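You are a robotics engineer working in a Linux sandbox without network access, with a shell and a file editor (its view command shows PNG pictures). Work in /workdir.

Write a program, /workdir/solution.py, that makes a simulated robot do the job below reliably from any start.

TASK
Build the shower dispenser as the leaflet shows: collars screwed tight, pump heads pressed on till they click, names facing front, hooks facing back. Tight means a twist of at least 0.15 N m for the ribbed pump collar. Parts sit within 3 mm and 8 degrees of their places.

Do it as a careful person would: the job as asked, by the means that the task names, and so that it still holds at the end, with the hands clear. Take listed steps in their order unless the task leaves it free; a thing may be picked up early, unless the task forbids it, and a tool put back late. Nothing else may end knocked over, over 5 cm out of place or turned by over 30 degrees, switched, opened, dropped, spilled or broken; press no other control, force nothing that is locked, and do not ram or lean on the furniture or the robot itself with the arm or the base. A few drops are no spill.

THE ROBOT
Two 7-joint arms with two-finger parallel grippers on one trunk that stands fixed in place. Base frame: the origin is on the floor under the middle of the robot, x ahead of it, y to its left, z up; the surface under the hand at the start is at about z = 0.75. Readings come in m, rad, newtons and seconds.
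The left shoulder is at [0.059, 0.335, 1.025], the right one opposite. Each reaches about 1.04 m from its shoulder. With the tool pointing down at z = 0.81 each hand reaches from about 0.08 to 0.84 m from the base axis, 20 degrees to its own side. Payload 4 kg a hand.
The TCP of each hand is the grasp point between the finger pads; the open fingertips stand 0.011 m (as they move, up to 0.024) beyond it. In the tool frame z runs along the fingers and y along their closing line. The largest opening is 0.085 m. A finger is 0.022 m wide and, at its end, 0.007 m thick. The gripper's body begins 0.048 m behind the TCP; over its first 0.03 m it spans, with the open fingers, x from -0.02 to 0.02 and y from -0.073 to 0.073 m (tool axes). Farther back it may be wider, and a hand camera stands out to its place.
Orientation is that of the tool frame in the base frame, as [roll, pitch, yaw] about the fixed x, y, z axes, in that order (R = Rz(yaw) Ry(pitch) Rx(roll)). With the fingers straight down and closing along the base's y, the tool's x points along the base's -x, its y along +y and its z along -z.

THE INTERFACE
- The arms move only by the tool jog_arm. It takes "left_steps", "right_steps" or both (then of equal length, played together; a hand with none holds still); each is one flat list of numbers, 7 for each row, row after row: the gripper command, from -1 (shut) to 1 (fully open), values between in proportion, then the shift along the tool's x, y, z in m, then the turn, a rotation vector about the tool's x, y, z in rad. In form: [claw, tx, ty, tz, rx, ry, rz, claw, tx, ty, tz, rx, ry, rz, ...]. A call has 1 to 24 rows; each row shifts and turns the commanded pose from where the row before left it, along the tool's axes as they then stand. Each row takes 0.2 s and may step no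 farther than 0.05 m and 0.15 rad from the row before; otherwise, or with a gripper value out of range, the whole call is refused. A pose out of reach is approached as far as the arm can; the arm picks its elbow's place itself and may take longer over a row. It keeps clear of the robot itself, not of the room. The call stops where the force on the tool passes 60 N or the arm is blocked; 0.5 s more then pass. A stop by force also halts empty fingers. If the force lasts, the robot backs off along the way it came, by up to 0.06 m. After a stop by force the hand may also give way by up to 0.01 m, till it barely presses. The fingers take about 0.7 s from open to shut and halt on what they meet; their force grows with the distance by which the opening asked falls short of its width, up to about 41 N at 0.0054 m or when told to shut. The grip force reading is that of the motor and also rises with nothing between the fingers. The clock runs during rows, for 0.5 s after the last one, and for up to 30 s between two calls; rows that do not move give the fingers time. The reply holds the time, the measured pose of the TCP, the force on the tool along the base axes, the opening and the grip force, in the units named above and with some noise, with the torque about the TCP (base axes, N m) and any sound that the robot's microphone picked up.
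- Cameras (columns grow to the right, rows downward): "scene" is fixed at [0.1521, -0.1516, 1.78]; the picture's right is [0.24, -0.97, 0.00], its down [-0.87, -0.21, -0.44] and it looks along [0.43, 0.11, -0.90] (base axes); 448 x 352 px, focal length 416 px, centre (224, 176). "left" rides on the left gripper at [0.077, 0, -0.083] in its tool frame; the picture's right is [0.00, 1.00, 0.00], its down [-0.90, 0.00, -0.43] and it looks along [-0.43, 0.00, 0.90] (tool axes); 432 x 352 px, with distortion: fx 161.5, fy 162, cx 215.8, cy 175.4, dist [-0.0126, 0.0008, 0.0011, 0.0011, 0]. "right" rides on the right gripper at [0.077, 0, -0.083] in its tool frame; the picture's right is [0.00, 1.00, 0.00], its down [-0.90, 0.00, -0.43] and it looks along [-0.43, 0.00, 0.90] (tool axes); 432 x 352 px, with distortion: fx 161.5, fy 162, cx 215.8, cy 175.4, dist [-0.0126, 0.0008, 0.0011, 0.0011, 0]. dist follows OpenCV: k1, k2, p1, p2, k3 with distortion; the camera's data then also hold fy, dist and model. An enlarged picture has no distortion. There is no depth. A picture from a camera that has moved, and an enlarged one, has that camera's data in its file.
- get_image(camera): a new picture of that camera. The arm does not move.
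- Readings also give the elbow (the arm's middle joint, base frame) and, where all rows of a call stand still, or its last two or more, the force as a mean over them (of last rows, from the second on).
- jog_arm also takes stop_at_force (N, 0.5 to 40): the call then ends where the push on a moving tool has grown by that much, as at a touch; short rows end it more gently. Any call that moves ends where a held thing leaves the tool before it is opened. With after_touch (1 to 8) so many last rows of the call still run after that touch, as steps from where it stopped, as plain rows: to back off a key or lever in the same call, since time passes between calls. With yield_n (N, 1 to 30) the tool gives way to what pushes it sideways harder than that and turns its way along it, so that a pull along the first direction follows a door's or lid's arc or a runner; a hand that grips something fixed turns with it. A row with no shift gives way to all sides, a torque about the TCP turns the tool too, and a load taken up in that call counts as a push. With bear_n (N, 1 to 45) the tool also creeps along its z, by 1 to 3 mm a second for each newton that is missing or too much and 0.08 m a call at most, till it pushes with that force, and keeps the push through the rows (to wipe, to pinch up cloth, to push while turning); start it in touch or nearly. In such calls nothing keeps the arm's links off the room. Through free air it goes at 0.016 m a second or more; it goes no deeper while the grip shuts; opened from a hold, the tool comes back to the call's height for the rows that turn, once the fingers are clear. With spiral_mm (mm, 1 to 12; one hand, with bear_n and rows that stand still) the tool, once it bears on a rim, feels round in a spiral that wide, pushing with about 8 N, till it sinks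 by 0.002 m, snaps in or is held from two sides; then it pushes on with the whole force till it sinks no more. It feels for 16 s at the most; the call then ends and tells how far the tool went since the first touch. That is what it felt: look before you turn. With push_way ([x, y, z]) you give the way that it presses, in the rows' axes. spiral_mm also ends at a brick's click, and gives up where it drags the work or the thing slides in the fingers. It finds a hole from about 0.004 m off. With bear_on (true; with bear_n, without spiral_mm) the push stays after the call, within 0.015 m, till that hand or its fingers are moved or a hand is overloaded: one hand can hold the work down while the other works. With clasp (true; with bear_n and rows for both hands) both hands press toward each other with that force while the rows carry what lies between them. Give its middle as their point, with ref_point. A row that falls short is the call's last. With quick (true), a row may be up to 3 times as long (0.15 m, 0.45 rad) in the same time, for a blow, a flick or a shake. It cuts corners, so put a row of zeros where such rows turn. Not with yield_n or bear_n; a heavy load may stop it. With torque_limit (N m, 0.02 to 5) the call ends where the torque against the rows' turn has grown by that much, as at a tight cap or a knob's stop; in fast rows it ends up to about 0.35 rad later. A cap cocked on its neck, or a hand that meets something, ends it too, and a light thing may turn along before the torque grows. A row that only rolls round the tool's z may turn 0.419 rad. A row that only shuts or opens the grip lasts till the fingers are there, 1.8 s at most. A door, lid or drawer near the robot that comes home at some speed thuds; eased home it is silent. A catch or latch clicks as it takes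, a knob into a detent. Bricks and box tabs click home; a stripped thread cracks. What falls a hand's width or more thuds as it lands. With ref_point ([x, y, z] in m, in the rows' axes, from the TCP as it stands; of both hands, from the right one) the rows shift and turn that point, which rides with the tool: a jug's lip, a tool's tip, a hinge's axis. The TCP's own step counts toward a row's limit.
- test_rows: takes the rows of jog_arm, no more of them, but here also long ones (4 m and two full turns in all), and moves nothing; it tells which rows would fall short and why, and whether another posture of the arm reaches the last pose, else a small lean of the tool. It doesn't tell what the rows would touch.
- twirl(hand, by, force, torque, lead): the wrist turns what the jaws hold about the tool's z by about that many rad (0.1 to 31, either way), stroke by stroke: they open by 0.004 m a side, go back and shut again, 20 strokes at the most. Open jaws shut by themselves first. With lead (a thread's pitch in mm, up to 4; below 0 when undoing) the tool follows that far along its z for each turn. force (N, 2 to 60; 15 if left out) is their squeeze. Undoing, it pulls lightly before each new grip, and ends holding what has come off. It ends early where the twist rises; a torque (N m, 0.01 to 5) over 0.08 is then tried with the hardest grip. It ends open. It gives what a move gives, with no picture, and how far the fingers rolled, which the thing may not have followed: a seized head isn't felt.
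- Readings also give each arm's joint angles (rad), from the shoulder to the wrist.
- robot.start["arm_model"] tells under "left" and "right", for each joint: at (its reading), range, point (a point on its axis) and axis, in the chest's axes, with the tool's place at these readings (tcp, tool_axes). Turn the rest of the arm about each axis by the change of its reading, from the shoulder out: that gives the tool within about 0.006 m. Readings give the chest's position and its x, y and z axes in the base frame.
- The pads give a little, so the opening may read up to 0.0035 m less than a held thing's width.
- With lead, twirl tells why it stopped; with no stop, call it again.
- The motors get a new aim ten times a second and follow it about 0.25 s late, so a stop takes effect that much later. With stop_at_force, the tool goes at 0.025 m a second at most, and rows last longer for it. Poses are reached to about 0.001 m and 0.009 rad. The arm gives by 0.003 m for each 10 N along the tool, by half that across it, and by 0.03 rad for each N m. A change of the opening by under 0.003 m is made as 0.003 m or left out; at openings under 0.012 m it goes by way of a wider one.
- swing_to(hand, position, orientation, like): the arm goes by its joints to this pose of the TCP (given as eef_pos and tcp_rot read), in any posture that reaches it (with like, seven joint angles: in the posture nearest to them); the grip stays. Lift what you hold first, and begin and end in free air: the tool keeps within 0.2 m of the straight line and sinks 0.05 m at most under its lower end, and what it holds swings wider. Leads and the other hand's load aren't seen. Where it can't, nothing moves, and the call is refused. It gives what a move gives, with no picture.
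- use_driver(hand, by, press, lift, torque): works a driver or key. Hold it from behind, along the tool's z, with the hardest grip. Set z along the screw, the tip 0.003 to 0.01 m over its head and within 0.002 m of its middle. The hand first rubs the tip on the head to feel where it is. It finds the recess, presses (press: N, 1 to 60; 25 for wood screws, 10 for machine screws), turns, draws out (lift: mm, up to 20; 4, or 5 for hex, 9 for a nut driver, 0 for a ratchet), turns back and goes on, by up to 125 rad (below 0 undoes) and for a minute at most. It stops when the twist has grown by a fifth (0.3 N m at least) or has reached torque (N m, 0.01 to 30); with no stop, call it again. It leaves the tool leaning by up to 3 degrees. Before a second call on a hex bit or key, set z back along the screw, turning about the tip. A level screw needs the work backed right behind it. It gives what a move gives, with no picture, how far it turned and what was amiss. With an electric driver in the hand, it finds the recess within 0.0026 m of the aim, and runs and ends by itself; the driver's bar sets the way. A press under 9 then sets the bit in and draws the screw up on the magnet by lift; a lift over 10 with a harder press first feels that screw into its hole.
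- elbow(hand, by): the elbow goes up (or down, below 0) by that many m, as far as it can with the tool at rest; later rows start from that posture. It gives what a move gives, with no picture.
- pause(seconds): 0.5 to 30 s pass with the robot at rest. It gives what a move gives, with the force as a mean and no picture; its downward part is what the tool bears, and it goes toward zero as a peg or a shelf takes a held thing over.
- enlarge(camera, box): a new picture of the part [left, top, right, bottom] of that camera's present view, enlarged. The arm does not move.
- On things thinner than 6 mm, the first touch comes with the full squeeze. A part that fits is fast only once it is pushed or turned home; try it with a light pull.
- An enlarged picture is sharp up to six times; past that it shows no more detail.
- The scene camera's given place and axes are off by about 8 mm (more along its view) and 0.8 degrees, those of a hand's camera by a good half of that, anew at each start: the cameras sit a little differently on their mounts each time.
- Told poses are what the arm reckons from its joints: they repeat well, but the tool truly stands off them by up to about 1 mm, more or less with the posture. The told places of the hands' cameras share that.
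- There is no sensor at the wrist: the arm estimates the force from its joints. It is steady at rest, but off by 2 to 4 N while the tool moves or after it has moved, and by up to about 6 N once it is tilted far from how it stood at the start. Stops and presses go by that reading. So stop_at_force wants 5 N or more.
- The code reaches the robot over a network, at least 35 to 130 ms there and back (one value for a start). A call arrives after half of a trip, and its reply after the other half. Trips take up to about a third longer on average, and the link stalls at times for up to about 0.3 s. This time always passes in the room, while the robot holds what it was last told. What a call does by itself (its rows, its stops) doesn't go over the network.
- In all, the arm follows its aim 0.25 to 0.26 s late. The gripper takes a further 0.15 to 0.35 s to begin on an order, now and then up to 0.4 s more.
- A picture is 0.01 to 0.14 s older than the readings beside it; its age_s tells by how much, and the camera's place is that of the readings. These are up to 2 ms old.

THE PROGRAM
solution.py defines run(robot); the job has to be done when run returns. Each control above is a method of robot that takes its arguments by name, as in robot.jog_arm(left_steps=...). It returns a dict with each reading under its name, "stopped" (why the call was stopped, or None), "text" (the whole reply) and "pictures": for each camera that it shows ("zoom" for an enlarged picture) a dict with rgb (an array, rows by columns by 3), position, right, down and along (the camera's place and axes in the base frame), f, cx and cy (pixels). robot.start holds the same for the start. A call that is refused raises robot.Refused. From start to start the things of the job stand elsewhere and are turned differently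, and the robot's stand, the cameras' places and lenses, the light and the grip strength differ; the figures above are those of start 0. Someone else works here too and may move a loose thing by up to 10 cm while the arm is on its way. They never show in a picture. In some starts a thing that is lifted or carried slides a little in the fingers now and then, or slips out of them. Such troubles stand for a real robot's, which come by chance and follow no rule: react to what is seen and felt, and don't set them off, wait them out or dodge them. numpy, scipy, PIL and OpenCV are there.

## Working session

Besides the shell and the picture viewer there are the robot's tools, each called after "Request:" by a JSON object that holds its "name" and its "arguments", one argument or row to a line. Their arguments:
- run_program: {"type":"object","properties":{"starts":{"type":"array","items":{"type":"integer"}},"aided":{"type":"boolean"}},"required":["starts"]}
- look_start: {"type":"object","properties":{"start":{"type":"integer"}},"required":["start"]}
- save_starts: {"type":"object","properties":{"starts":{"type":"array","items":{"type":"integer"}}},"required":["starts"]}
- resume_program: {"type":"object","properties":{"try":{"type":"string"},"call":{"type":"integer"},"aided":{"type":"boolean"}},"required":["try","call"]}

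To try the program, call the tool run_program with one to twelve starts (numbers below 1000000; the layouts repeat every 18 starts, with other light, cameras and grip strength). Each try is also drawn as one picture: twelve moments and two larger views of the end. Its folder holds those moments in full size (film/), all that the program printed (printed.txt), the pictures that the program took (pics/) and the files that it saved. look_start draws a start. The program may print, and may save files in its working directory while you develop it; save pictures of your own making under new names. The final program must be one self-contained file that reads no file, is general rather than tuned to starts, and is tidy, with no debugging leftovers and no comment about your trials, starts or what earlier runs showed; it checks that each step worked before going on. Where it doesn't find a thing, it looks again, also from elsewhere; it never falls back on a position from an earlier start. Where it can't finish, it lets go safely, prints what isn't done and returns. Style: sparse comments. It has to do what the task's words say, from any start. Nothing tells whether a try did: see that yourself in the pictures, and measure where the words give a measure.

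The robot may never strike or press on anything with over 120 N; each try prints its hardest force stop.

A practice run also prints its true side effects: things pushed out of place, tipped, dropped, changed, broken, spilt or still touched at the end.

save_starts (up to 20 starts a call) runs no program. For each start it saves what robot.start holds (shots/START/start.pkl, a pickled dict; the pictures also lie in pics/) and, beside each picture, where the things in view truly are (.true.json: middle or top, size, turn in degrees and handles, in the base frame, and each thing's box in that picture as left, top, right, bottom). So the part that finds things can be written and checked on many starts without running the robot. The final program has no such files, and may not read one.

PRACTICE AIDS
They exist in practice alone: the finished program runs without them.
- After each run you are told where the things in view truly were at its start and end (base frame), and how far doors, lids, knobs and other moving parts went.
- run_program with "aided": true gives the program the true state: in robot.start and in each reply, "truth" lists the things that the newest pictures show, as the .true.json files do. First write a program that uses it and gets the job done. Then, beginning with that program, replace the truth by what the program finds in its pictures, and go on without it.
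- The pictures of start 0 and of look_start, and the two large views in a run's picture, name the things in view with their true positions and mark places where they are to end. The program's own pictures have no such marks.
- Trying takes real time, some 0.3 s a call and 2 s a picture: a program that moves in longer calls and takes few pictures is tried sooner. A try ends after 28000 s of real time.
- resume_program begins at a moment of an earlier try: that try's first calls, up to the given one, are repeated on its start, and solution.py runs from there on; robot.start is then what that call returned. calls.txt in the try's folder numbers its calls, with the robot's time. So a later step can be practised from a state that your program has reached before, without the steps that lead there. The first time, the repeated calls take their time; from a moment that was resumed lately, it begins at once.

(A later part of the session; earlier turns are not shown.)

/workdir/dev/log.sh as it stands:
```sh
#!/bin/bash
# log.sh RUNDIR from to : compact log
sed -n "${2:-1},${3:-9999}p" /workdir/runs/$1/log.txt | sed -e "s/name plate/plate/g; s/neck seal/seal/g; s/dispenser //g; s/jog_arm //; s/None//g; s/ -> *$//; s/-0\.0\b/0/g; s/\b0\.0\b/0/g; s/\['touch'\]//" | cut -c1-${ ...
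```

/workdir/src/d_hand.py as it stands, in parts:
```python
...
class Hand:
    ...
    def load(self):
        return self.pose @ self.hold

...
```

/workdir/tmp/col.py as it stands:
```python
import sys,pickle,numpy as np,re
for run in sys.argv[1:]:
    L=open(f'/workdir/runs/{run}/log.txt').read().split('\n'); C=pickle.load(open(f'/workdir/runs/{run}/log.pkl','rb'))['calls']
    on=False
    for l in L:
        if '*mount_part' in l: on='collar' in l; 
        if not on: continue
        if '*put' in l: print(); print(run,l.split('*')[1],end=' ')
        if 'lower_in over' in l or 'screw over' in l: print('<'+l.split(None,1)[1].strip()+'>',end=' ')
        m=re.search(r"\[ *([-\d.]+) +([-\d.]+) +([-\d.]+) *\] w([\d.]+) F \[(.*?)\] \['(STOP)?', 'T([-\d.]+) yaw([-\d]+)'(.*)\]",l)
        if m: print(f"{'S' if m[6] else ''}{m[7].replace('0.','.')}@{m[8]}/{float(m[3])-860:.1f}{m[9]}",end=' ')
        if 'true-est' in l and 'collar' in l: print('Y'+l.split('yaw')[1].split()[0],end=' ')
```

Request:
{"name": "run_program", "arguments": {
  "starts": [38,41,50,55,60,65],
  "aided": true
}}

```text
start 38: the program ran to its end; ended at 1210 s after 634 calls; force stops 0; side effects: none; picture: runs/019_start38/film.png
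truly, at the start (base frame, m): orange dispenser bottle middle [0.405, 0.117, 0.803], turned -133.0 degrees; neck seal middle [0.535, 0.265, 0.775], turned -90.0 degrees; dispenser pump middle [0.44, -0.265, 0.814], turned -90.0 degrees; orange name plate middle [0.455, 0.105, 0.78], turned -90.0 degrees; green dispenser bottle middle [0.65, 0.105, 0.803], turned -90.0 degrees; neck seal middle [0.535, 0.185, 0.775], turned -90.0 degrees; dispenser pump middle [0.44, -0.345, 0.814], turned -90.0 degrees; green name plate middle [0.455, 0.265, 0.78], turned -90.0 degrees; blue dispenser bottle middle [0.429, 0.364, 0.799], turned 139.0 degrees; neck seal middle [0.535, 0.105, 0.775], turned -90.0 degrees; dispenser pump middle [0.44, -0.425, 0.814], turned -90.0 degrees; blue name plate middle [0.455, 0.185, 0.78], turned -90.0 degrees; hanging hook middle [0.679, -0.305, 0.814], turned -90.0 degrees; hanging hook middle [0.679, -0.385, 0.814], turned -90.0 degrees; ribbed pump collar middle [0.59, -0.265, 0.769], turned -90.0 degrees; pump head middle [0.507, -0.265, 0.77], turned -90.0 degrees
truly, at the end (base frame, m): orange dispenser bottle middle [0.544, -0.006, 0.811], turned -90.0 degrees; neck seal middle [0.544, -0.006, 0.852], turned -98.0 degrees; orange name plate middle [0.497, -0.006, 0.784], turned -90.0 degrees; green dispenser bottle middle [0.544, -0.074, 0.811], turned -91.0 degrees; neck seal middle [0.544, -0.074, 0.852], turned -95.0 degrees; dispenser pump middle [0.544, -0.073, 0.837], turned -96.0 degrees; green name plate middle [0.497, -0.073, 0.784], turned -90.0 degrees; blue dispenser bottle middle [0.544, -0.142, 0.811], turned 180.0 degrees; neck seal middle [0.543, -0.142, 0.852], turned -82.0 degrees; dispenser pump middle [0.544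, -0.142, 0.837], turned -70.0 degrees; blue name plate middle [0.497, -0.142, 0.784], turned -90.0 degrees; hanging hook middle [0.574, 0.039, 0.822], turned -90.0 degrees; hanging hook middle [0.573, -0.186, 0.822], turned -90.0 degrees; ribbed pump collar middle [0.544, -0.006, 0.853], turned 80.0 degrees; pump head middle [0.532, -0.006, 0.89], turned -90.0 degrees; ribbed pump collar middle [0.544, -0.074, 0.853], turned 68.0 degrees
Looking again, as the collar isn't gripped.
real 2935 cpu 121

start 41: the program ran to its end; ended at 1182 s after 609 calls; force stops 0; side effects: none; picture: runs/019_start41/film.png
truly, at the start (base frame, m): orange dispenser bottle middle [0.696, 0.302, 0.803], turned 30.0 degrees; neck seal middle [0.535, 0.365, 0.775], turned -90.0 degrees; dispenser pump middle [0.44, -0.165, 0.814], turned -90.0 degrees; orange name plate middle [0.455, 0.205, 0.78], turned -90.0 degrees; green dispenser bottle middle [0.629, 0.209, 0.803], turned 165.0 degrees; neck seal middle [0.535, 0.285, 0.775], turned -90.0 degrees; dispenser pump middle [0.44, -0.245, 0.814], turned -90.0 degrees; green name plate middle [0.455, 0.365, 0.78], turned -90.0 degrees; blue dispenser bottle middle [0.65, 0.419, 0.803], turned -111.0 degrees; neck seal middle [0.535, 0.205, 0.775], turned -90.0 degrees; dispenser pump middle [0.44, -0.325, 0.814], turned -90.0 degrees; blue name plate middle [0.455, 0.285, 0.78], turned -90.0 degrees; hanging hook middle [0.679, -0.205, 0.814], turned -90.0 degrees; hanging hook middle [0.679, -0.285, 0.814], turned -90.0 degrees; ribbed pump collar middle [0.59, -0.165, 0.769], turned -90.0 degrees; pump head middle [0.507, -0.165, 0.77], turned -90.0 degrees
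truly, at the end (base frame, m): orange dispenser bottle middle [0.546, 0.096, 0.811], turned 0.0 degrees; neck seal middle [0.545, 0.096, 0.852], turned -94.0 degrees; dispenser pump middle [0.545, 0.096, 0.837], turned -95.0 degrees; orange name plate middle [0.498, 0.095, 0.784], turned -90.0 degrees; green dispenser bottle middle [0.545, 0.027, 0.811], turned 180.0 degrees; neck seal middle [0.545, 0.027, 0.852], turned -87.0 degrees; dispenser pump middle [0.545, 0.027, 0.837], turned -88.0 degrees; green name plate middle [0.498, 0.027, 0.784], turned -90.0 degrees; blue dispenser bottle middle [0.545, -0.041, 0.811], turned -90.0 degrees; neck seal middle [0.544, -0.041, 0.852], turned -116.0 degrees; dispenser pump middle [0.545, -0.04, 0.837], turned -117.0 degrees; blue name plate middle [0.498, -0.041, 0.784], turned -90.0 degrees; hanging hook middle [0.575, 0.141, 0.821], turned -90.0 degrees; hanging hook middle [0.574, -0.086, 0.822], turned -90.0 degrees; ribbed pump collar middle [0.546, 0.096, 0.853], turned 78.0 degrees; pump head middle [0.532, 0.096, 0.891], turned -91.0 degrees
Looking again, as the pump head has slipped out.
real 2887 cpu 127

start 50: the program ran to its end; ended at 694 s after 385 calls; force stops 0; side effects: none; picture: runs/019_start50/film.png
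truly, at the start (base frame, m): orange dispenser bottle middle [0.608, 0.417, 0.803], turned 114.0 degrees; neck seal middle [0.535, 0.365, 0.775], turned -90.0 degrees; dispenser pump middle [0.44, -0.165, 0.814], turned -90.0 degrees; orange name plate middle [0.455, 0.205, 0.78], turned -90.0 degrees; green dispenser bottle middle [0.65, 0.205, 0.803], turned -90.0 degrees; neck seal middle [0.535, 0.285, 0.775], turned -90.0 degrees; dispenser pump middle [0.44, -0.245, 0.814], turned -90.0 degrees; green name plate middle [0.455, 0.365, 0.78], turned -90.0 degrees; blue dispenser bottle middle [0.412, 0.395, 0.803], turned 93.0 degrees; neck seal middle [0.535, 0.205, 0.775], turned -90.0 degrees; dispenser pump middle [0.44, -0.325, 0.814], turned -90.0 degrees; blue name plate middle [0.455, 0.285, 0.78], turned -90.0 degrees; hanging hook middle [0.679, -0.205, 0.814], turned -90.0 degrees; hanging hook middle [0.679, -0.285, 0.814], turned -90.0 degrees; ribbed pump collar middle [0.59, -0.165, 0.769], turned -90.0 degrees; pump head middle [0.507, -0.165, 0.77], turned -90.0 degrees
truly, at the end (base frame, m): orange dispenser bottle middle [0.539, 0.135, 0.811], turned 104.0 degrees; neck seal middle [0.539, 0.135, 0.852], turned -66.0 degrees; dispenser pump middle [0.539, 0.136, 0.837], turned -66.0 degrees; orange name plate middle [0.494, 0.123, 0.784], turned -75.0 degrees; green dispenser bottle middle [0.557, 0.069, 0.811], turned -75.0 degrees; neck seal middle [0.557, 0.069, 0.852], turned -102.0 degrees; dispenser pump middle [0.558, 0.069, 0.837], turned -102.0 degrees; green name plate middle [0.512, 0.058, 0.784], turned -75.0 degrees; blue dispenser bottle middle [0.575, 0.004, 0.811], turned 105.0 degrees; neck seal middle [0.575, 0.004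, 0.852], turned -80.0 degrees; dispenser pump middle [0.576, 0.004, 0.837], turned -80.0 degrees; blue name plate middle [0.529, -0.009, 0.784], turned -75.0 degrees; hanging hook middle [0.68, -0.205, 0.814], turned -90.0 degrees; hanging hook middle [0.68, -0.285, 0.814], turned -90.0 degrees; ribbed pump collar middle [0.539, 0.135, 0.853], turned 145.0 degrees; pump head middle [0.507, -0.165, 0.77], turned -90.0 degrees
Stopped, as the collar isn't gripped. Not done: the left collar, the middle collar, the right collar, the left pump head, the middle pump head, the right pump head, the left hook, the right hook
real 1518 cpu 107

start 55: the program ran to its end; ended at 1114 s after 590 calls; force stops 0; side effects: none; picture: runs/019_start55/film.png
truly, at the start (base frame, m): orange dispenser bottle middle [0.689, 0.394, 0.803], turned 2.0 degrees; neck seal middle [0.535, 0.315, 0.775], turned -90.0 degrees; dispenser pump middle [0.44, -0.215, 0.814], turned -90.0 degrees; orange name plate middle [0.455, 0.155, 0.78], turned -90.0 degrees; green dispenser bottle middle [0.65, 0.155, 0.803], turned -90.0 degrees; neck seal middle [0.535, 0.235, 0.775], turned -90.0 degrees; dispenser pump middle [0.44, -0.295, 0.814], turned -90.0 degrees; green name plate middle [0.455, 0.315, 0.78], turned -90.0 degrees; blue dispenser bottle middle [0.623, 0.291, 0.803], turned -166.0 degrees; neck seal middle [0.535, 0.155, 0.775], turned -90.0 degrees; dispenser pump middle [0.44, -0.375, 0.814], turned -90.0 degrees; blue name plate middle [0.455, 0.235, 0.78], turned -90.0 degrees; hanging hook middle [0.679, -0.255, 0.814], turned -90.0 degrees; hanging hook middle [0.679, -0.335, 0.814], turned -90.0 degrees; ribbed pump collar middle [0.59,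 -0.215, 0.769], turned -90.0 degrees; pump head middle [0.507, -0.215, 0.77], turned -90.0 degrees
truly, at the end (base frame, m): orange dispenser bottle middle [0.543, 0.045, 0.811], turned 0.0 degrees; neck seal middle [0.543, 0.045, 0.852], turned -99.0 degrees; dispenser pump middle [0.543, 0.046, 0.837], turned -93.0 degrees; orange name plate middle [0.496, 0.045, 0.784], turned -90.0 degrees; green dispenser bottle middle [0.544, -0.023, 0.811], turned -91.0 degrees; neck seal middle [0.544, -0.023, 0.852], turned -76.0 degrees; dispenser pump middle [0.544, -0.022, 0.837], turned -98.0 degrees; green name plate middle [0.497, -0.023, 0.784], turned -89.0 degrees; blue dispenser bottle middle [0.544, -0.091, 0.811], turned 180.0 degrees; neck seal middle [0.544, -0.091, 0.852], turned -55.0 degrees; dispenser pump middle [0.544, -0.091, 0.837], turned -77.0 degrees; blue name plate middle [0.497, -0.091, 0.784], turned -89.0 degrees; hanging hook middle [0.573, 0.091, 0.821], turned -90.0 degrees; hanging hook middle [0.575, -0.135, 0.821], turned -90.0 degrees; ribbed pump collar middle [0.543, 0.045, 0.853], turned 74.0 degrees; pump head middle [0.53, 0.046, 0.891], turned -90.0 degrees
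real 2674 cpu 115

start 60: the program ran to its end; ended at 1276 s after 694 calls; force stops 0; side effects: none; picture: runs/019_start60/film.png
truly, at the start (base frame, m): orange dispenser bottle middle [0.656, 0.353, 0.773], turned 118.0 degrees; neck seal middle [0.535, 0.215, 0.775], turned -90.0 degrees; dispenser pump middle [0.44, -0.315, 0.814], turned -90.0 degrees; orange name plate middle [0.455, 0.055, 0.78], turned -90.0 degrees; green dispenser bottle middle [0.602, 0.057, 0.803], turned 130.0 degrees; neck seal middle [0.535, 0.135, 0.775], turned -90.0 degrees; dispenser pump middle [0.44, -0.395, 0.814], turned -90.0 degrees; green name plate middle [0.455, 0.215, 0.78], turned -90.0 degrees; blue dispenser bottle middle [0.534, 0.271, 0.803], turned 81.0 degrees; neck seal middle [0.535, 0.055, 0.775], turned -90.0 degrees; dispenser pump middle [0.44, -0.475, 0.814], turned -90.0 degrees; blue name plate middle [0.455, 0.135, 0.78], turned -90.0 degrees; hanging hook middle [0.679, -0.355, 0.814], turned -90.0 degrees; hanging hook middle [0.68, -0.435, 0.814], turned -90.0 degrees; ribbed pump collar middle [0.59, -0.315, 0.769], turned -90.0 degrees; pump head middle [0.507, -0.315, 0.77], turned -90.0 degrees
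truly, at the end (base frame, m): orange dispenser bottle middle [0.542, -0.056, 0.811], turned -178.0 degrees; neck seal middle [0.542, -0.056, 0.852], turned -122.0 degrees; orange name plate middle [0.495, -0.057, 0.784], turned -88.0 degrees; green dispenser bottle middle [0.544, -0.123, 0.811], turned 91.0 degrees; neck seal middle [0.544, -0.124, 0.852], turned -92.0 degrees; green name plate middle [0.498, -0.125, 0.784], turned -88.0 degrees; blue dispenser bottle middle [0.546, -0.192, 0.811], turned 92.0 degrees; neck seal middle [0.546, -0.192, 0.852], turned -89.0 degrees; dispenser pump middle [0.546, -0.191, 0.837], turned -76.0 degrees; blue name plate middle [0.499, -0.193, 0.784], turned -88.0 degrees; hanging hook middle [0.57, -0.009, 0.822], turned -88.0 degrees; hanging hook middle [0.576, -0.235, 0.822], turned -88.0 degrees; ribbed pump collar middle [0.542, -0.056, 0.853], turned 82.0 degrees; pump head middle [0.529, -0.056, 0.89], turned -89.0 degrees; ribbed pump collar middle [0.544, -0.123, 0.853], turned 70.0 degrees; pump head middle [0.532, -0.125, 0.891], turned -82.0 degrees
Looking again, as the green bottle has slipped out.
Looking again, as the collar isn't where it was.
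real 3147 cpu 127

start 65: the program ran to its end; ended at 1230 s after 646 calls; force stops 0; side effects: none; picture: runs/019_start65/film.png
truly, at the start (base frame, m): orange dispenser bottle middle [0.657, 0.26, 0.803], turned -150.0 degrees; neck seal middle [0.535, 0.265, 0.775], turned -90.0 degrees; dispenser pump middle [0.44, -0.265, 0.814], turned -90.0 degrees; orange name plate middle [0.455, 0.105, 0.78], turned -90.0 degrees; green dispenser bottle middle [0.756, 0.176, 0.793], turned 98.0 degrees; neck seal middle [0.535, 0.185, 0.775], turned -90.0 degrees; dispenser pump middle [0.44, -0.345, 0.814], turned -90.0 degrees; green name plate middle [0.455, 0.265, 0.78], turned -90.0 degrees; blue dispenser bottle middle [0.402, 0.235, 0.803], turned 21.0 degrees; neck seal middle [0.535, 0.105, 0.775], turned -90.0 degrees; dispenser pump middle [0.44, -0.425, 0.814], turned -90.0 degrees; blue name plate middle [0.455, 0.185, 0.78], turned -90.0 degrees; hanging hook middle [0.679, -0.305, 0.814], turned -90.0 degrees; hanging hook middle [0.679, -0.385, 0.814], turned -90.0 degrees; ribbed pump collar middle [0.59, -0.265, 0.769], turned -90.0 degrees; pump head middle [0.507, -0.265, 0.77], turned -90.0 degrees
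truly, at the end (base frame, m): orange dispenser bottle middle [0.544, -0.005, 0.811], turned -178.0 degrees; neck seal middle [0.543, -0.005, 0.852], turned -84.0 degrees; dispenser pump middle [0.543, -0.005, 0.837], turned -86.0 degrees; orange name plate middle [0.497, -0.007, 0.784], turned -89.0 degrees; green dispenser bottle middle [0.545, -0.073, 0.811], turned -180.0 degrees; neck seal middle [0.545, -0.073, 0.852], turned -111.0 degrees; green name plate middle [0.498, -0.074, 0.784], turned -89.0 degrees; blue dispenser bottle middle [0.547, -0.141, 0.811], turned 1.0 degrees; neck seal middle [0.546, -0.141, 0.852], turned -77.0 degrees; dispenser pump middle [0.547, -0.141, 0.837], turned -64.0 degrees; blue name plate middle [0.5, -0.142, 0.784], turned -89.0 degrees; hanging hook middle [0.573, 0.041, 0.821], turned -89.0 degrees; hanging hook middle [0.578, -0.185, 0.821], turned -89.0 degrees; ribbed pump collar middle [0.544, -0.005, 0.853], turned 74.0 degrees; pump head middle [0.531, -0.005, 0.891], turned -89.0 degrees; ribbed pump collar middle [0.545, -0.073, 0.853], turned 71.0 degrees
real 3080 cpu 121
```

```bash
cd /workdir; bash dev/log.sh 019_start50 1 600 190 | sed -n '/mount_part r collar 1/,$p' | sed 's/  */ /g'; python3 tmp/col.py 019_start38 019_start41 019_start55 019_start60 019_start65 | sed 's/Y[-0-9.]* //g; s/019_start//; s/lower_in //'
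```

```text
334/94 *mount_part r collar 1 t=581
334/94 *pick r collar[589.0 -164.6 759.5|0 0 0]q0.60 t=581
337/95 look_closely collar[588.7 -165.0 760.5|0 0 0]q0.81
337/95 true-est ribbed pump collar [ 1.3 -0. -0.2] yaw -90.0 tilt 0
343/96 LIH collar q0.86 [0 0.2 27.1|-179.8 0.5 179.7] w31.2
343/96 true-est ribbed pump collar [ 2. -0.3 -0.1] yaw -90.0 tilt 0
343/96 *put r 1 t=593
345/97 base True q0.65 [540.9 25.4 793.9|0 0 -0.1]
346/98 LIH collar q0.80 [-0.1 0.2 23.8|-179.8 0.5 179.7] w31.2
346/98 true-est ribbed pump collar [ 1.7 -0.6 -0.3] yaw -90.0 tilt 1
346/98 seat [541.9 92.3 843.9|0 0 -0.1]
349/98 > 6 [541.8 92.8 876.1] w31.2 F [0.5, 1.3, 0.9] 
349/98 lower_in over 8.4 off [-0.4 0.5]
350/98 > [543.8 92.3 873.9] w31.2 F [-1.3, -2.3, 15.1] ['', 'T0.06 yaw-58']
351/98 > [542.8 91.8 873.7] w31.2 F [-1.3, -1.4, 15.1] ['', 'T0.18 yaw-89']
358/98 > [542.5 94.8 871.2] w32.8 F [-3.3, -0.7, 15.3] ['', 'T0.11 yaw-57']
359/98 > [543.2 95.1 870.9] w32.8 F [-2.9, 1.1, 13.6] ['', 'T0.13 yaw-88']
366/98 > [543.1 95.6 868.3] w31.7 F [-4.9, -5.0, 14.5] ['', 'T0.05 yaw-57']
367/98 > [543.3 95.7 868.1] w31.7 F [-3.4, -3.5, 14.7] ['', 'T0.09 yaw-78']
379/98 !! screw the collar isn't gripped w42.4 [541.5 94.8 869.6|179.9 0 -179.9]
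379/98 !! put the collar isn't gripped w42.4 [541.5 94.8 869.6|179.9 0 -179.9]
379/98 !! mount_part the collar isn't gripped w42.4 [541.5 94.8 869.6|179.9 0 -179.9]

38 put r 1 t=614 <over 8.1 off [0.5 1. ]> .02@-57/16.1 -.01@-88/15.8 .06@-57/13.3 -.06@-88/13.0 -.05@-57/10.4 -.02@-88/10.1 S-.11@81/8.6 .08@77/7.9 .21@73/7.4 .25@69/7.4 .32@65/7.4 .50@61/7.4 .56@57/7.3 <screw over -2.6> 
38 put r 0 t=742 <over 13.1 off [0.4 0.3]> -.10@-57/16.0 -.02@-98/15.7 -.01@-57/13.6 -.09@-98/13.3 .01@-57/11.2 -.02@-98/10.8 S.01@99/8.7 .22@96/8.7 .43@91/8.7 .52@87/8.6 .66@83/8.5 <screw over -1.2> 
38 put r -1 t=893 <over 12.5 off [-0.1  0.5]> .10@-57/15.6 -.03@-109/15.1 -.03@-57/12.6 -.01@-108/12.2 .10@-57/9.7 -.06@-108/9.3 S-.07@142/8.5 .30@138/8.4 .36@134/8.3 .38@129/7.8 .38@125/7.2 .26@121/6.5 .32@116/5.8 .18@112/5.2 .50@108/5.0 .72@104/4.9 <screw over -4.5> 
41 put r 1 t=614 <over 8.9 off [-0.2 -0.1]> .15@-56/16.4 .13@-87/16.2 S.19@142/16.0 .21@138/15.7 .13@133/15.7 .12@129/15.6 .08@125/15.6 .07@-61/13.8 .03@-57/10.3 .00@-78/10.1 S-.01@37/9.1 .32@34/8.9 .46@29/8.9 .57@25/8.8 .71@21/8.8 <screw over -0.9> 
41 put r 0 t=740 <over 7.5 off [-0.4 -0.1]> -.01@-57/15.6 -.03@-88/15.3 .02@-57/13.5 -.09@-88/13.2 .09@-57/11.0 .15@-88/10.7 S-.07@75/9.7 .23@72/9.4 .30@68/9.3 .39@64/9.3 .52@59/9.3 .51@55/9.2 .74@51/9.1 <screw over -1.1> 
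41 put r -1 t=863 <over 12.4 off [-0.  -0.2]> .03@-57/16.7 .05@-98/16.3 -.02@-57/13.9 .07@-98/13.6 .22@-57/11.2 .15@-98/10.7 S-.12@101/9.1 .33@98/8.9 .50@94/8.9 .52@90/8.8 .70@86/8.8 <screw over -2.0> 
55 put r 1 t=609 <over 8.3 off [-0.3 -0.1]> -.03@-57/16.5 -.09@-77/16.3 -.06@-57/13.1 -.12@-88/12.9 -.02@-57/10.6 -.17@-88/10.3 S-.01@67/10.6 .35@63/10.5 .35@59/10.5 .50@55/10.5 .55@51/10.5 <screw over 0.4> 
55 put r 0 t=732 <over 8.0 off [ 0.1 -0.1]> -.08@-57/15.7 -.08@-98/15.4 .01@-57/13.3 .06@-88/13.0 -.06@-57/10.7 -.02@-88/10.5 S-.24@90/9.4 .21@86/9.1 .32@82/9.0 .26@77/8.5 .28@73/8.1 .13@69/7.6 .03@64/6.9 S.03@61/6.8 .36@58/6.7 .63@55/6.6 .74@51/6.5 <screw over -3.3> 
55 put r -1 t=858 <over 8.1 off [-0.1 -0.2]> -.06@-57/16.3 -.06@-99/16.2 -.06@-57/14.1 -.08@-98/13.7 -.14@-57/12.6 .01@-98/11.9 S-.14@125/11.4 .05@121/11.2 .05@117/11.2 -.04@112/10.6 .17@108/10.4 S-.25@98/10.2 .28@94/10.1 .65@90/10.0 .76@86/9.8 <screw over -0.6> 
60 put r 1 t=713 <over 8.2 off [-0.   0.4]> -.06@-57/16.8 .06@-98/16.0 .12@-57/13.6 .09@-98/13.2 .08@-57/11.2 .10@-98/10.8 S.25@129/10.2 .29@125/10.1 .19@121/10.1 .20@116/9.9 .24@112/9.7 .20@108/9.7 .40@104/9.6 .54@100/9.3 .69@96/9.2 <screw over -1.2> 
60 put r 0 t=832 <over 13.1 off [0.2 0.4]> .11@-57/16.1 .14@-99/16.0 .04@-57/13.8 -.02@-109/13.4 S.11@164/12.6 .07@160/12.2 .00@156/12.2 .08@152/12.1 .12@147/12.0 .03@-69/10.1 .06@-100/9.8 S-.03@120/9.2 .16@116/9.1 .45@112/8.6 .38@108/8.3 .33@104/7.6 .14@99/6.8 .19@95/6.4 S-.11@93/6.3 .40@89/6.2 .61@86/6.1 .73@82/5.8 <screw over -4.0> 
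60 put r -1 t=968 <over 8.1 off [-0.4 -0.1]> .11@-57/17.1 -.11@-108/16.9 S.12@155/17.5 .12@151/17.1 .02@147/17.1 -.09@143/17.1 -.04@139/17.0 S.22@-43/15.7 -.01@-47/15.6 -.08@-51/15.5 .04@-56/15.5 .05@-60/15.5 -.01@-111/14.8 S-.04@-5/14.0 .20@-9/13.8 .13@-14/13.8 .05@-18/13.7 .11@-22/13.7 .15@-104/12.9 S.06@139/12.5 .33@136/12.3 .35@132/12.1 .51@127/11.6 .39@123/11.1 .19@118/10.4 .34@114/9.9 .54@110/10.0 .67@107/9.9 <screw over -1.0> 
65 put r 1 t=654 <over 12.0 off [0.3 0.3]> .02@-57/15.6 .01@-88/15.3 -.08@-57/13.6 -.01@-88/13.2 .03@-57/11.1 -.03@-88/10.9 S-.02@66/7.6 .32@62/7.5 .39@58/7.4 .65@54/7.3 .70@50/7.2 <screw over -2.4> 
65 put r 0 t=777 <over 12.4 off [0.9 0.6]> -.01@-57/16.0 .06@-98/15.7 .02@-57/13.1 .04@-98/12.7 .03@-57/10.1 -.04@-98/9.8 S-.03@100/8.6 .37@97/8.4 .41@94/8.3 .48@89/8.2 .62@85/8.1 <screw over -2.0> 
65 put r -1 t=891 <over 8.7 off [ 0.5 -0.7]> -.12@-57/17.2 -.07@-109/16.2 .10@-57/14.3 -.07@-109/13.9 -.06@-57/12.0 -.05@-109/11.5 S-.21@139/11.3 .22@136/11.1 .27@131/10.6 .22@127/9.7 .27@122/9.2 .13@118/8.6 .11@113/7.8 S-.02@112/7.6 .29@108/7.5 .70@104/7.3 .76@100/7.4 <screw over -3.7> 
```

```bash
cd /workdir; python3 - <<'E'
import pickle,numpy as np
np.set_printoptions(precision=1,suppress=True)
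C=pickle.load(open('runs/019_start50/log.pkl','rb'))['calls']
for i in range(348,len(C)):
    c=C[i]
    if c.get('right_eef_pos') is None: continue
    print(i+1,'%.1f'%c['clock'],np.array(c['right_eef_pos'])*1000,'yaw%.0f'%np.degrees(c['right_tcp_rot'][2]),'w%.1f f%.0f'%(c['right_opening']*1000,c['right_grip_force']),np.array(c['right_contact_force']))
E
ls runs/019_start50/film
```

```text
349 606.9 [541.8  92.8 876.1] yaw180 w31.2 f36 [0.5 1.3 0.9]
350 614.0 [543.8  92.3 873.9] yaw-58 w31.2 f36 [-1.3 -2.3 15.1]
351 615.5 [542.8  91.8 873.7] yaw-89 w31.2 f36 [-1.3 -1.4 15.1]
352 617.1 [543.1  92.7 873.7] yaw-89 w41.6 f0 [ 0.8  1.6 -1.1]
353 622.4 [541.5  92.2 861.1] yaw96 w41.6 f0 [-0.4 -0.3 -0.6]
354 625.6 [541.   92.2 861.2] yaw180 w41.6 f0 [ 0.7  0.8 -1.3]
355 626.9 [541.   92.2 861.4] yaw180 w41.6 f0 [ 0.8  0.9 -1.4]
356 628.1 [543.5  92.5 873.2] yaw180 w41.6 f0 [ 0.2  1.1 -1.8]
357 629.8 [543.4  92.4 873.4] yaw180 w32.8 f37 [ 0.2  1.1 -1.5]
358 636.7 [542.5  94.8 871.2] yaw-57 w32.8 f37 [-3.3 -0.7 15.3]
359 638.3 [543.2  95.1 870.9] yaw-88 w32.8 f37 [-2.9  1.1 13.6]
360 639.8 [543.8  95.7 870.8] yaw-88 w41.9 f0 [ 0.7  0.7 -2.1]
361 645.2 [543.1  91.9 858.6] yaw96 w41.3 f0 [ 0.9  0.7 -0.4]
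362 648.4 [543.3  92.1 858.8] yaw180 w41.3 f0 [ 0.7  0.5 -0.7]
363 649.7 [543.3  92.2 858.9] yaw180 w41.3 f0 [ 0.8  0.6 -0.8]
364 650.9 [543.3  96.1 870.8] yaw180 w41.3 f0 [ 0.8  0.  -0.6]
365 652.2 [544.4  95.4 871.2] yaw180 w32.3 f37 [ 1.4 -0.9  0.3]
366 659.1 [543.1  95.6 868.3] yaw-57 w31.7 f37 [-4.9 -5.  14.5]
367 660.4 [543.3  95.7 868.1] yaw-78 w31.7 f37 [-3.4 -3.5 14.7]
368 662.0 [543.   95.6 868.1] yaw-78 w41.6 f0 [ 0.7  0.  -0.5]
369 667.4 [546.6  93.  859.8] yaw104 w40.8 f2 [ 2.8 -2.5  3.9]
370 670.8 [547.   93.3 863.5] yaw179 w41.9 f0 [ 1.4 -3.8  8.4]
371 672.1 [547.   93.2 863.4] yaw179 w41.9 f0 [ 1.5 -4.1  8.2]
372 673.3 [545.2  94.1 864.2] yaw-180 w41.6 f0 [ 6.2 -4.1  2.1]
373 674.6 [545.1  94.1 864.2] yaw-180 w41.6 f0 [ 6.  -4.2  2.1]
374 675.8 [542.4  93.8 865.1] yaw-180 w41.3 f0 [ 5.2 -5.  -0.5]
375 677.1 [542.5  93.9 865.1] yaw-180 w41.3 f0 [ 4.7 -5.8  0.5]
376 678.3 [541.7  95.6 866.5] yaw-180 w41.3 f0 [ 3.3 -7.2 -1.1]
377 679.6 [541.8  95.8 866.7] yaw-180 w41.3 f0 [ 3.4 -6.9 -1. ]
378 681.0 [538.4 101.  867.9] yaw-180 w0.0 f20 [ 1.   1.6 -0.3]
379 682.3 [541.5  94.8 869.6] yaw-180 w42.4 f0 [ 1.1 -6.8  1.6]
382 686.9 [541.1  95.5 869.3] yaw-180 w38.7 f0 [ 1.2 -6.4  1.4]
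383 691.2 [ 481.4 -301.1 1011.9] yaw-180 w39.7 f0 [ 0.4  0.9 -1.6]
384 692.6 [ 481.5 -301.1 1011.7] yaw-180 w39.7 f0 [ 0.3  0.7 -1.6]
385 693.8 [ 480.7 -306.8 1014.4] yaw180 w39.7 f0 [ 0.1  1.1 -1.4]
00_0s.png
01_26s.png
02_51s.png
03_100s.png
04_128s.png
05_188s.png
06_245s.png
07_309s.png
08_381s.png
09_471s.png
10_585s.png
11_694s.png
```

View /workdir/runs/019_start50/film.png

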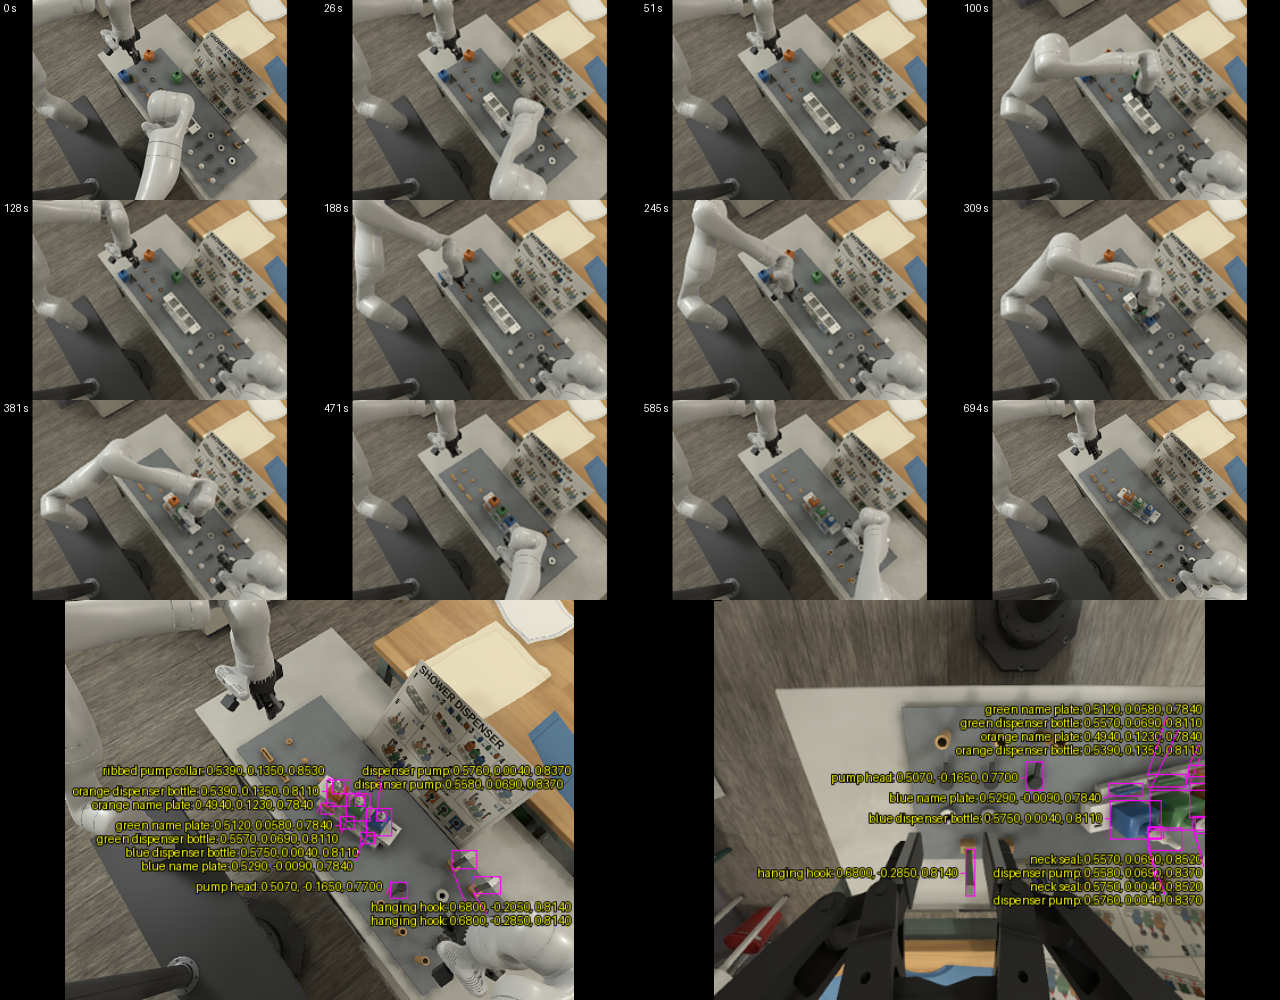

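```bash
cd /workdir && wc -l src/*.py && cat src/d_hand.py
```

```text
  161 src/a_geometry.py
  139 src/b_parts.py
  351 src/c_vision.py
  191 src/d_hand.py
  670 src/e_job.py
 1512 total


class Link:
    """The robot and its newest readings."""

    def __init__(self, robot):
        self.robot, self.readings, self.heard = robot, robot.start, ""

    def do(self, control, **arguments):
        self.readings = getattr(self.robot, control)(**arguments)
        self.heard += str(self.readings.get("heard", ""))
        return self.readings


class Hand:
    CAMERA = frame([0.077, 0, -0.083], np.array([[0, -0.903, -0.430], [1, 0, 0], [0, -0.430, 0.903]]))
    WRIST, REACH = 0.3095, 0.734  # from the tool back to the wrist, and from the shoulder to the wrist

    def __init__(self, link, name):
        self.link, self.name, self.side = link, name, 1 if name == "left" else -1
        self.shoulder, self.mount = np.array([0.06, 0.33 * self.side, 1.025]), np.zeros(6)
        self.aim, self.claw = self.pose, 1.0
        self.base = None  # the base's pose as this hand's camera and arm have it
        self.part = self.hold = None  # what it holds, and that part's pose in the tool frame
        self.width = 0.0

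    def reading(self, key):
        return self.link.readings[f"{self.name}_{key}"]

    @property
    def pose(self):
        axes = Rotation.from_euler("xyz", self.reading("tcp_rot")).as_matrix()
        return frame(self.reading("eef_pos"), axes)

    @property
    def opening(self):
        return self.reading("opening")

    @property
    def load(self):
        return self.pose @ self.hold

    def attitude(self, pose):
        """The tool's lean from straight down, and its yaw counted within the wrist's range."""
        lean = swing(-Z, pose[:3, 2])
        return turn_vector(lean), self.side * 2.35 + wrap(heading(lean.T @ pose[:3, :3] @ DOWN) - self.side * 2.35)

    def least_yaw(self, place):
        """How far the hand must be turned outward at a place for its last joint to stay in range."""
        x, y, _ = place - self.shoulder
        return np.arctan2(self.side * y, x) - 0.24

    def within_reach(self, pose, spare=0.0):
        """The pose, drawn toward the shoulder on its level if the arm is too short for it."""
        arm = pose[:3, 3] - self.WRIST * pose[:3, 2] - self.shoulder
        share = np.sqrt(max(0, (self.REACH - spare) ** 2 - arm[2] ** 2)) / np.hypot(*arm[:2])
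        return shifted(pose, arm * [1, 1, 0] * min(0, share - 1))

    def suits(self, pose):
        """Whether the arm and the wrist can take up the pose."""
        lean, yaw = self.attitude(pose)
        least, spare = self.least_yaw(pose[:3, 3]), 0.6 * max(0, np.linalg.norm(lean) - 0.2)
        outward, above = unit((pose[:3, 3] - self.shoulder) * [1, 1, 0]), shifted(pose, 0.06 * Z)
        return (least + spare < self.side * yaw < min(least, 0) + 5.3 - spare and np.linalg.norm(lean) < 58 * DEG
                and pose[:3, 2] @ outward > -0.45 and np.array_equal(self.within_reach(above, 0.01), above))

    def easy(self, place):
        return downward(place, self.side * max(0, self.least_yaw(place) + 0.3))

    def send(self, poses, **options):
        """Plays the poses as rows. True if the arm was stopped on the way."""
        for first in range(0, len(poses), 24):
            batch, rows, start = poses[first:first + 24], [], self.aim
            for pose in batch:
                step = inverse(self.aim) @ pose
                rows += [self.claw, *step[:3, 3], *turn_vector(step[:3, :3])]
                self.aim = pose
            stopped = self.link.do("jog_arm", **{f"{self.name}_steps": [float(v) for v in rows]}, **options)["stopped"]
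            if stopped and self.part and "left the tool" in stopped:
                self.aim = self.pose
                self.lose()
            if stopped:
                way = unit(self.aim[:3, 3] - start[:3, 3])
                on_line = shifted(start, way * (way @ (self.pose[:3, 3] - start[:3, 3])))
                self.aim = on_line if self.near(on_line) else self.pose
                return True
        return False

    def near(self, pose, slack=1.0):
        off = inverse(self.pose) @ pose
        return (np.linalg.norm(off[:3, 3]) < 1.8 * MM * slack
                and np.linalg.norm(turn_vector(off[:3, :3])) < 0.016 * slack)

    def path(self, targets, step):
        poses, start = [], self.aim
        lean, yaw = self.attitude(start)
        wrist = self.side * (2.5 - self.reading("joint angles")[6])
        yaw = wrist + wrap(yaw - wrist)
        for target in targets:
            new_lean, new_yaw = self.attitude(target)
            way = target[:3, 3] - start[:3, 3]
            angle = np.linalg.norm(new_lean - lean) + abs(new_yaw - yaw)
            n = int(max(1, np.ceil(np.linalg.norm(way) / step), np.ceil(angle / 0.135)))
            for t in np.arange(1, n + 1) / n:
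                axes = turn(lean + t * (new_lean - lean)) @ turn(Z * (yaw + t * (new_yaw - yaw))) @ DOWN
                poses.append(frame(start[:3, 3] + t * way, axes))
            start, lean, yaw = target, new_lean, new_yaw
        return poses

    def go(self, *targets, step=0.04):
        """Moves through free air to the last target and comes to rest there."""
        targets = [self.within_reach(target) for target in targets]
        for _ in range(4):
            if self.send(self.path(targets, step) + [targets[-1]] * 2):
                raise Lost(f"the {self.name} arm met something")
            if not self.near(self.aim):
                self.send([self.aim] * 4)
            if self.near(self.aim):
                return
            self.aim, targets = self.pose, targets[-1:]
        if not self.near(targets[-1], 3):
            raise Lost(f"the {self.name} arm can't reach its place")

    def trim(self, point, place, ways=(1, 1, 0)):
        """Brings a point fixed to the tool to a place. The arm ignores steps much under a millimetre."""
        for tolerance in (0.5 * MM, 1.1 * MM):
            error = (place - apply(self.pose, point)) * ways
            if np.linalg.norm(error) > tolerance:
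                self.send([shifted(self.aim, error)] * 2)

    def feel(self, by, force=6, step=2 * MM):
        """Moves till a touch. True if there was one."""
        return self.send(self.path([shifted(self.aim, by)], step), stop_at_force=force)

    def push(self, way, force):
        """Presses straight down. A load bends the arm outward, so past the way to go the aim leans back."""
        there = shifted(self.aim, -way * Z)
        outward = unit((there[:3, 3] - self.shoulder) * [1, 1, 0])
        poses = self.path([there, shifted(there, -0.032 * (Z + 0.15 * outward))], 3 * MM)
        self.send(poses, **({"stop_at_force": force} if force <= 40 else {}))

    def grip(self, opening):
        self.claw = float(np.clip(opening / 0.0425 - 1, -1, 1))
        self.send([self.aim])

    def take(self):
        """Shuts the fingers on something of the expected width, afresh if it squashes. True if it is held."""
        for _ in range(5):
            self.grip(0)
            opening = self.opening
            if abs(opening - self.width) < 3.5 * MM:
                return True
            self.grip(self.width + 12 * MM)
            if not 0.5 * self.width < opening < self.width:
                break
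        return False

    def lose(self):
        part, self.part = self.part, None
        raise Slipped(f"the {part} has slipped out")

    def check_grip(self):
        if self.opening < 0.6 * self.width:
            self.lose()

    def let_go(self):
        self.part = None
        self.grip(self.width + 9 * MM)

    def sight_pads(self):
        """Corrects the camera's mount sideways by where the shut pads appear."""
        view = self.look(apply(self.pose, PADS.cloud))
        view.fingers = Shape()
        pose = fit(PADS, view.tool, [view], [0.5 * MM, 2 * MM, 0.5 * MM, 0, 0, 0], view.tool[:3, :3], 2 * MM)
        if support(PADS, pose, [view]) > 0.4:
            self.mount[0] -= (inverse(view.tool) @ pose)[1, 3]

    def look(self, points, border=8 * MM):
        """An enlarged picture that takes in the points."""
        points = np.reshape(points, (-1, 3))
        camera = self.pose @ self.CAMERA @ frame(self.mount[:3], turn(self.mount[3:]))
        local = apply(inverse(camera), points)
        depth = np.maximum(local[:, 2:], 0.02)
        size, f = np.array([432, 352]), 161.5
        low = np.clip(((local[:, :2] - border) / depth).min(0) * f + size / 2, 0, size)
        high = np.clip(((local[:, :2] + border) / depth).max(0) * f + size / 2, 0, size)
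        half = size * np.clip(((high - low) / size).max(), 1 / 6, 0.9) / 2
        middle = np.clip((low + high) / 2, half, size - half)
        box = [int(round(v)) for v in (*(middle - half), *(middle + half))]
        picture = self.link.robot.enlarge(camera=self.name, box=box)["pictures"]["zoom"]
        return View(picture, self.mount, self.pose, self.opening)
```

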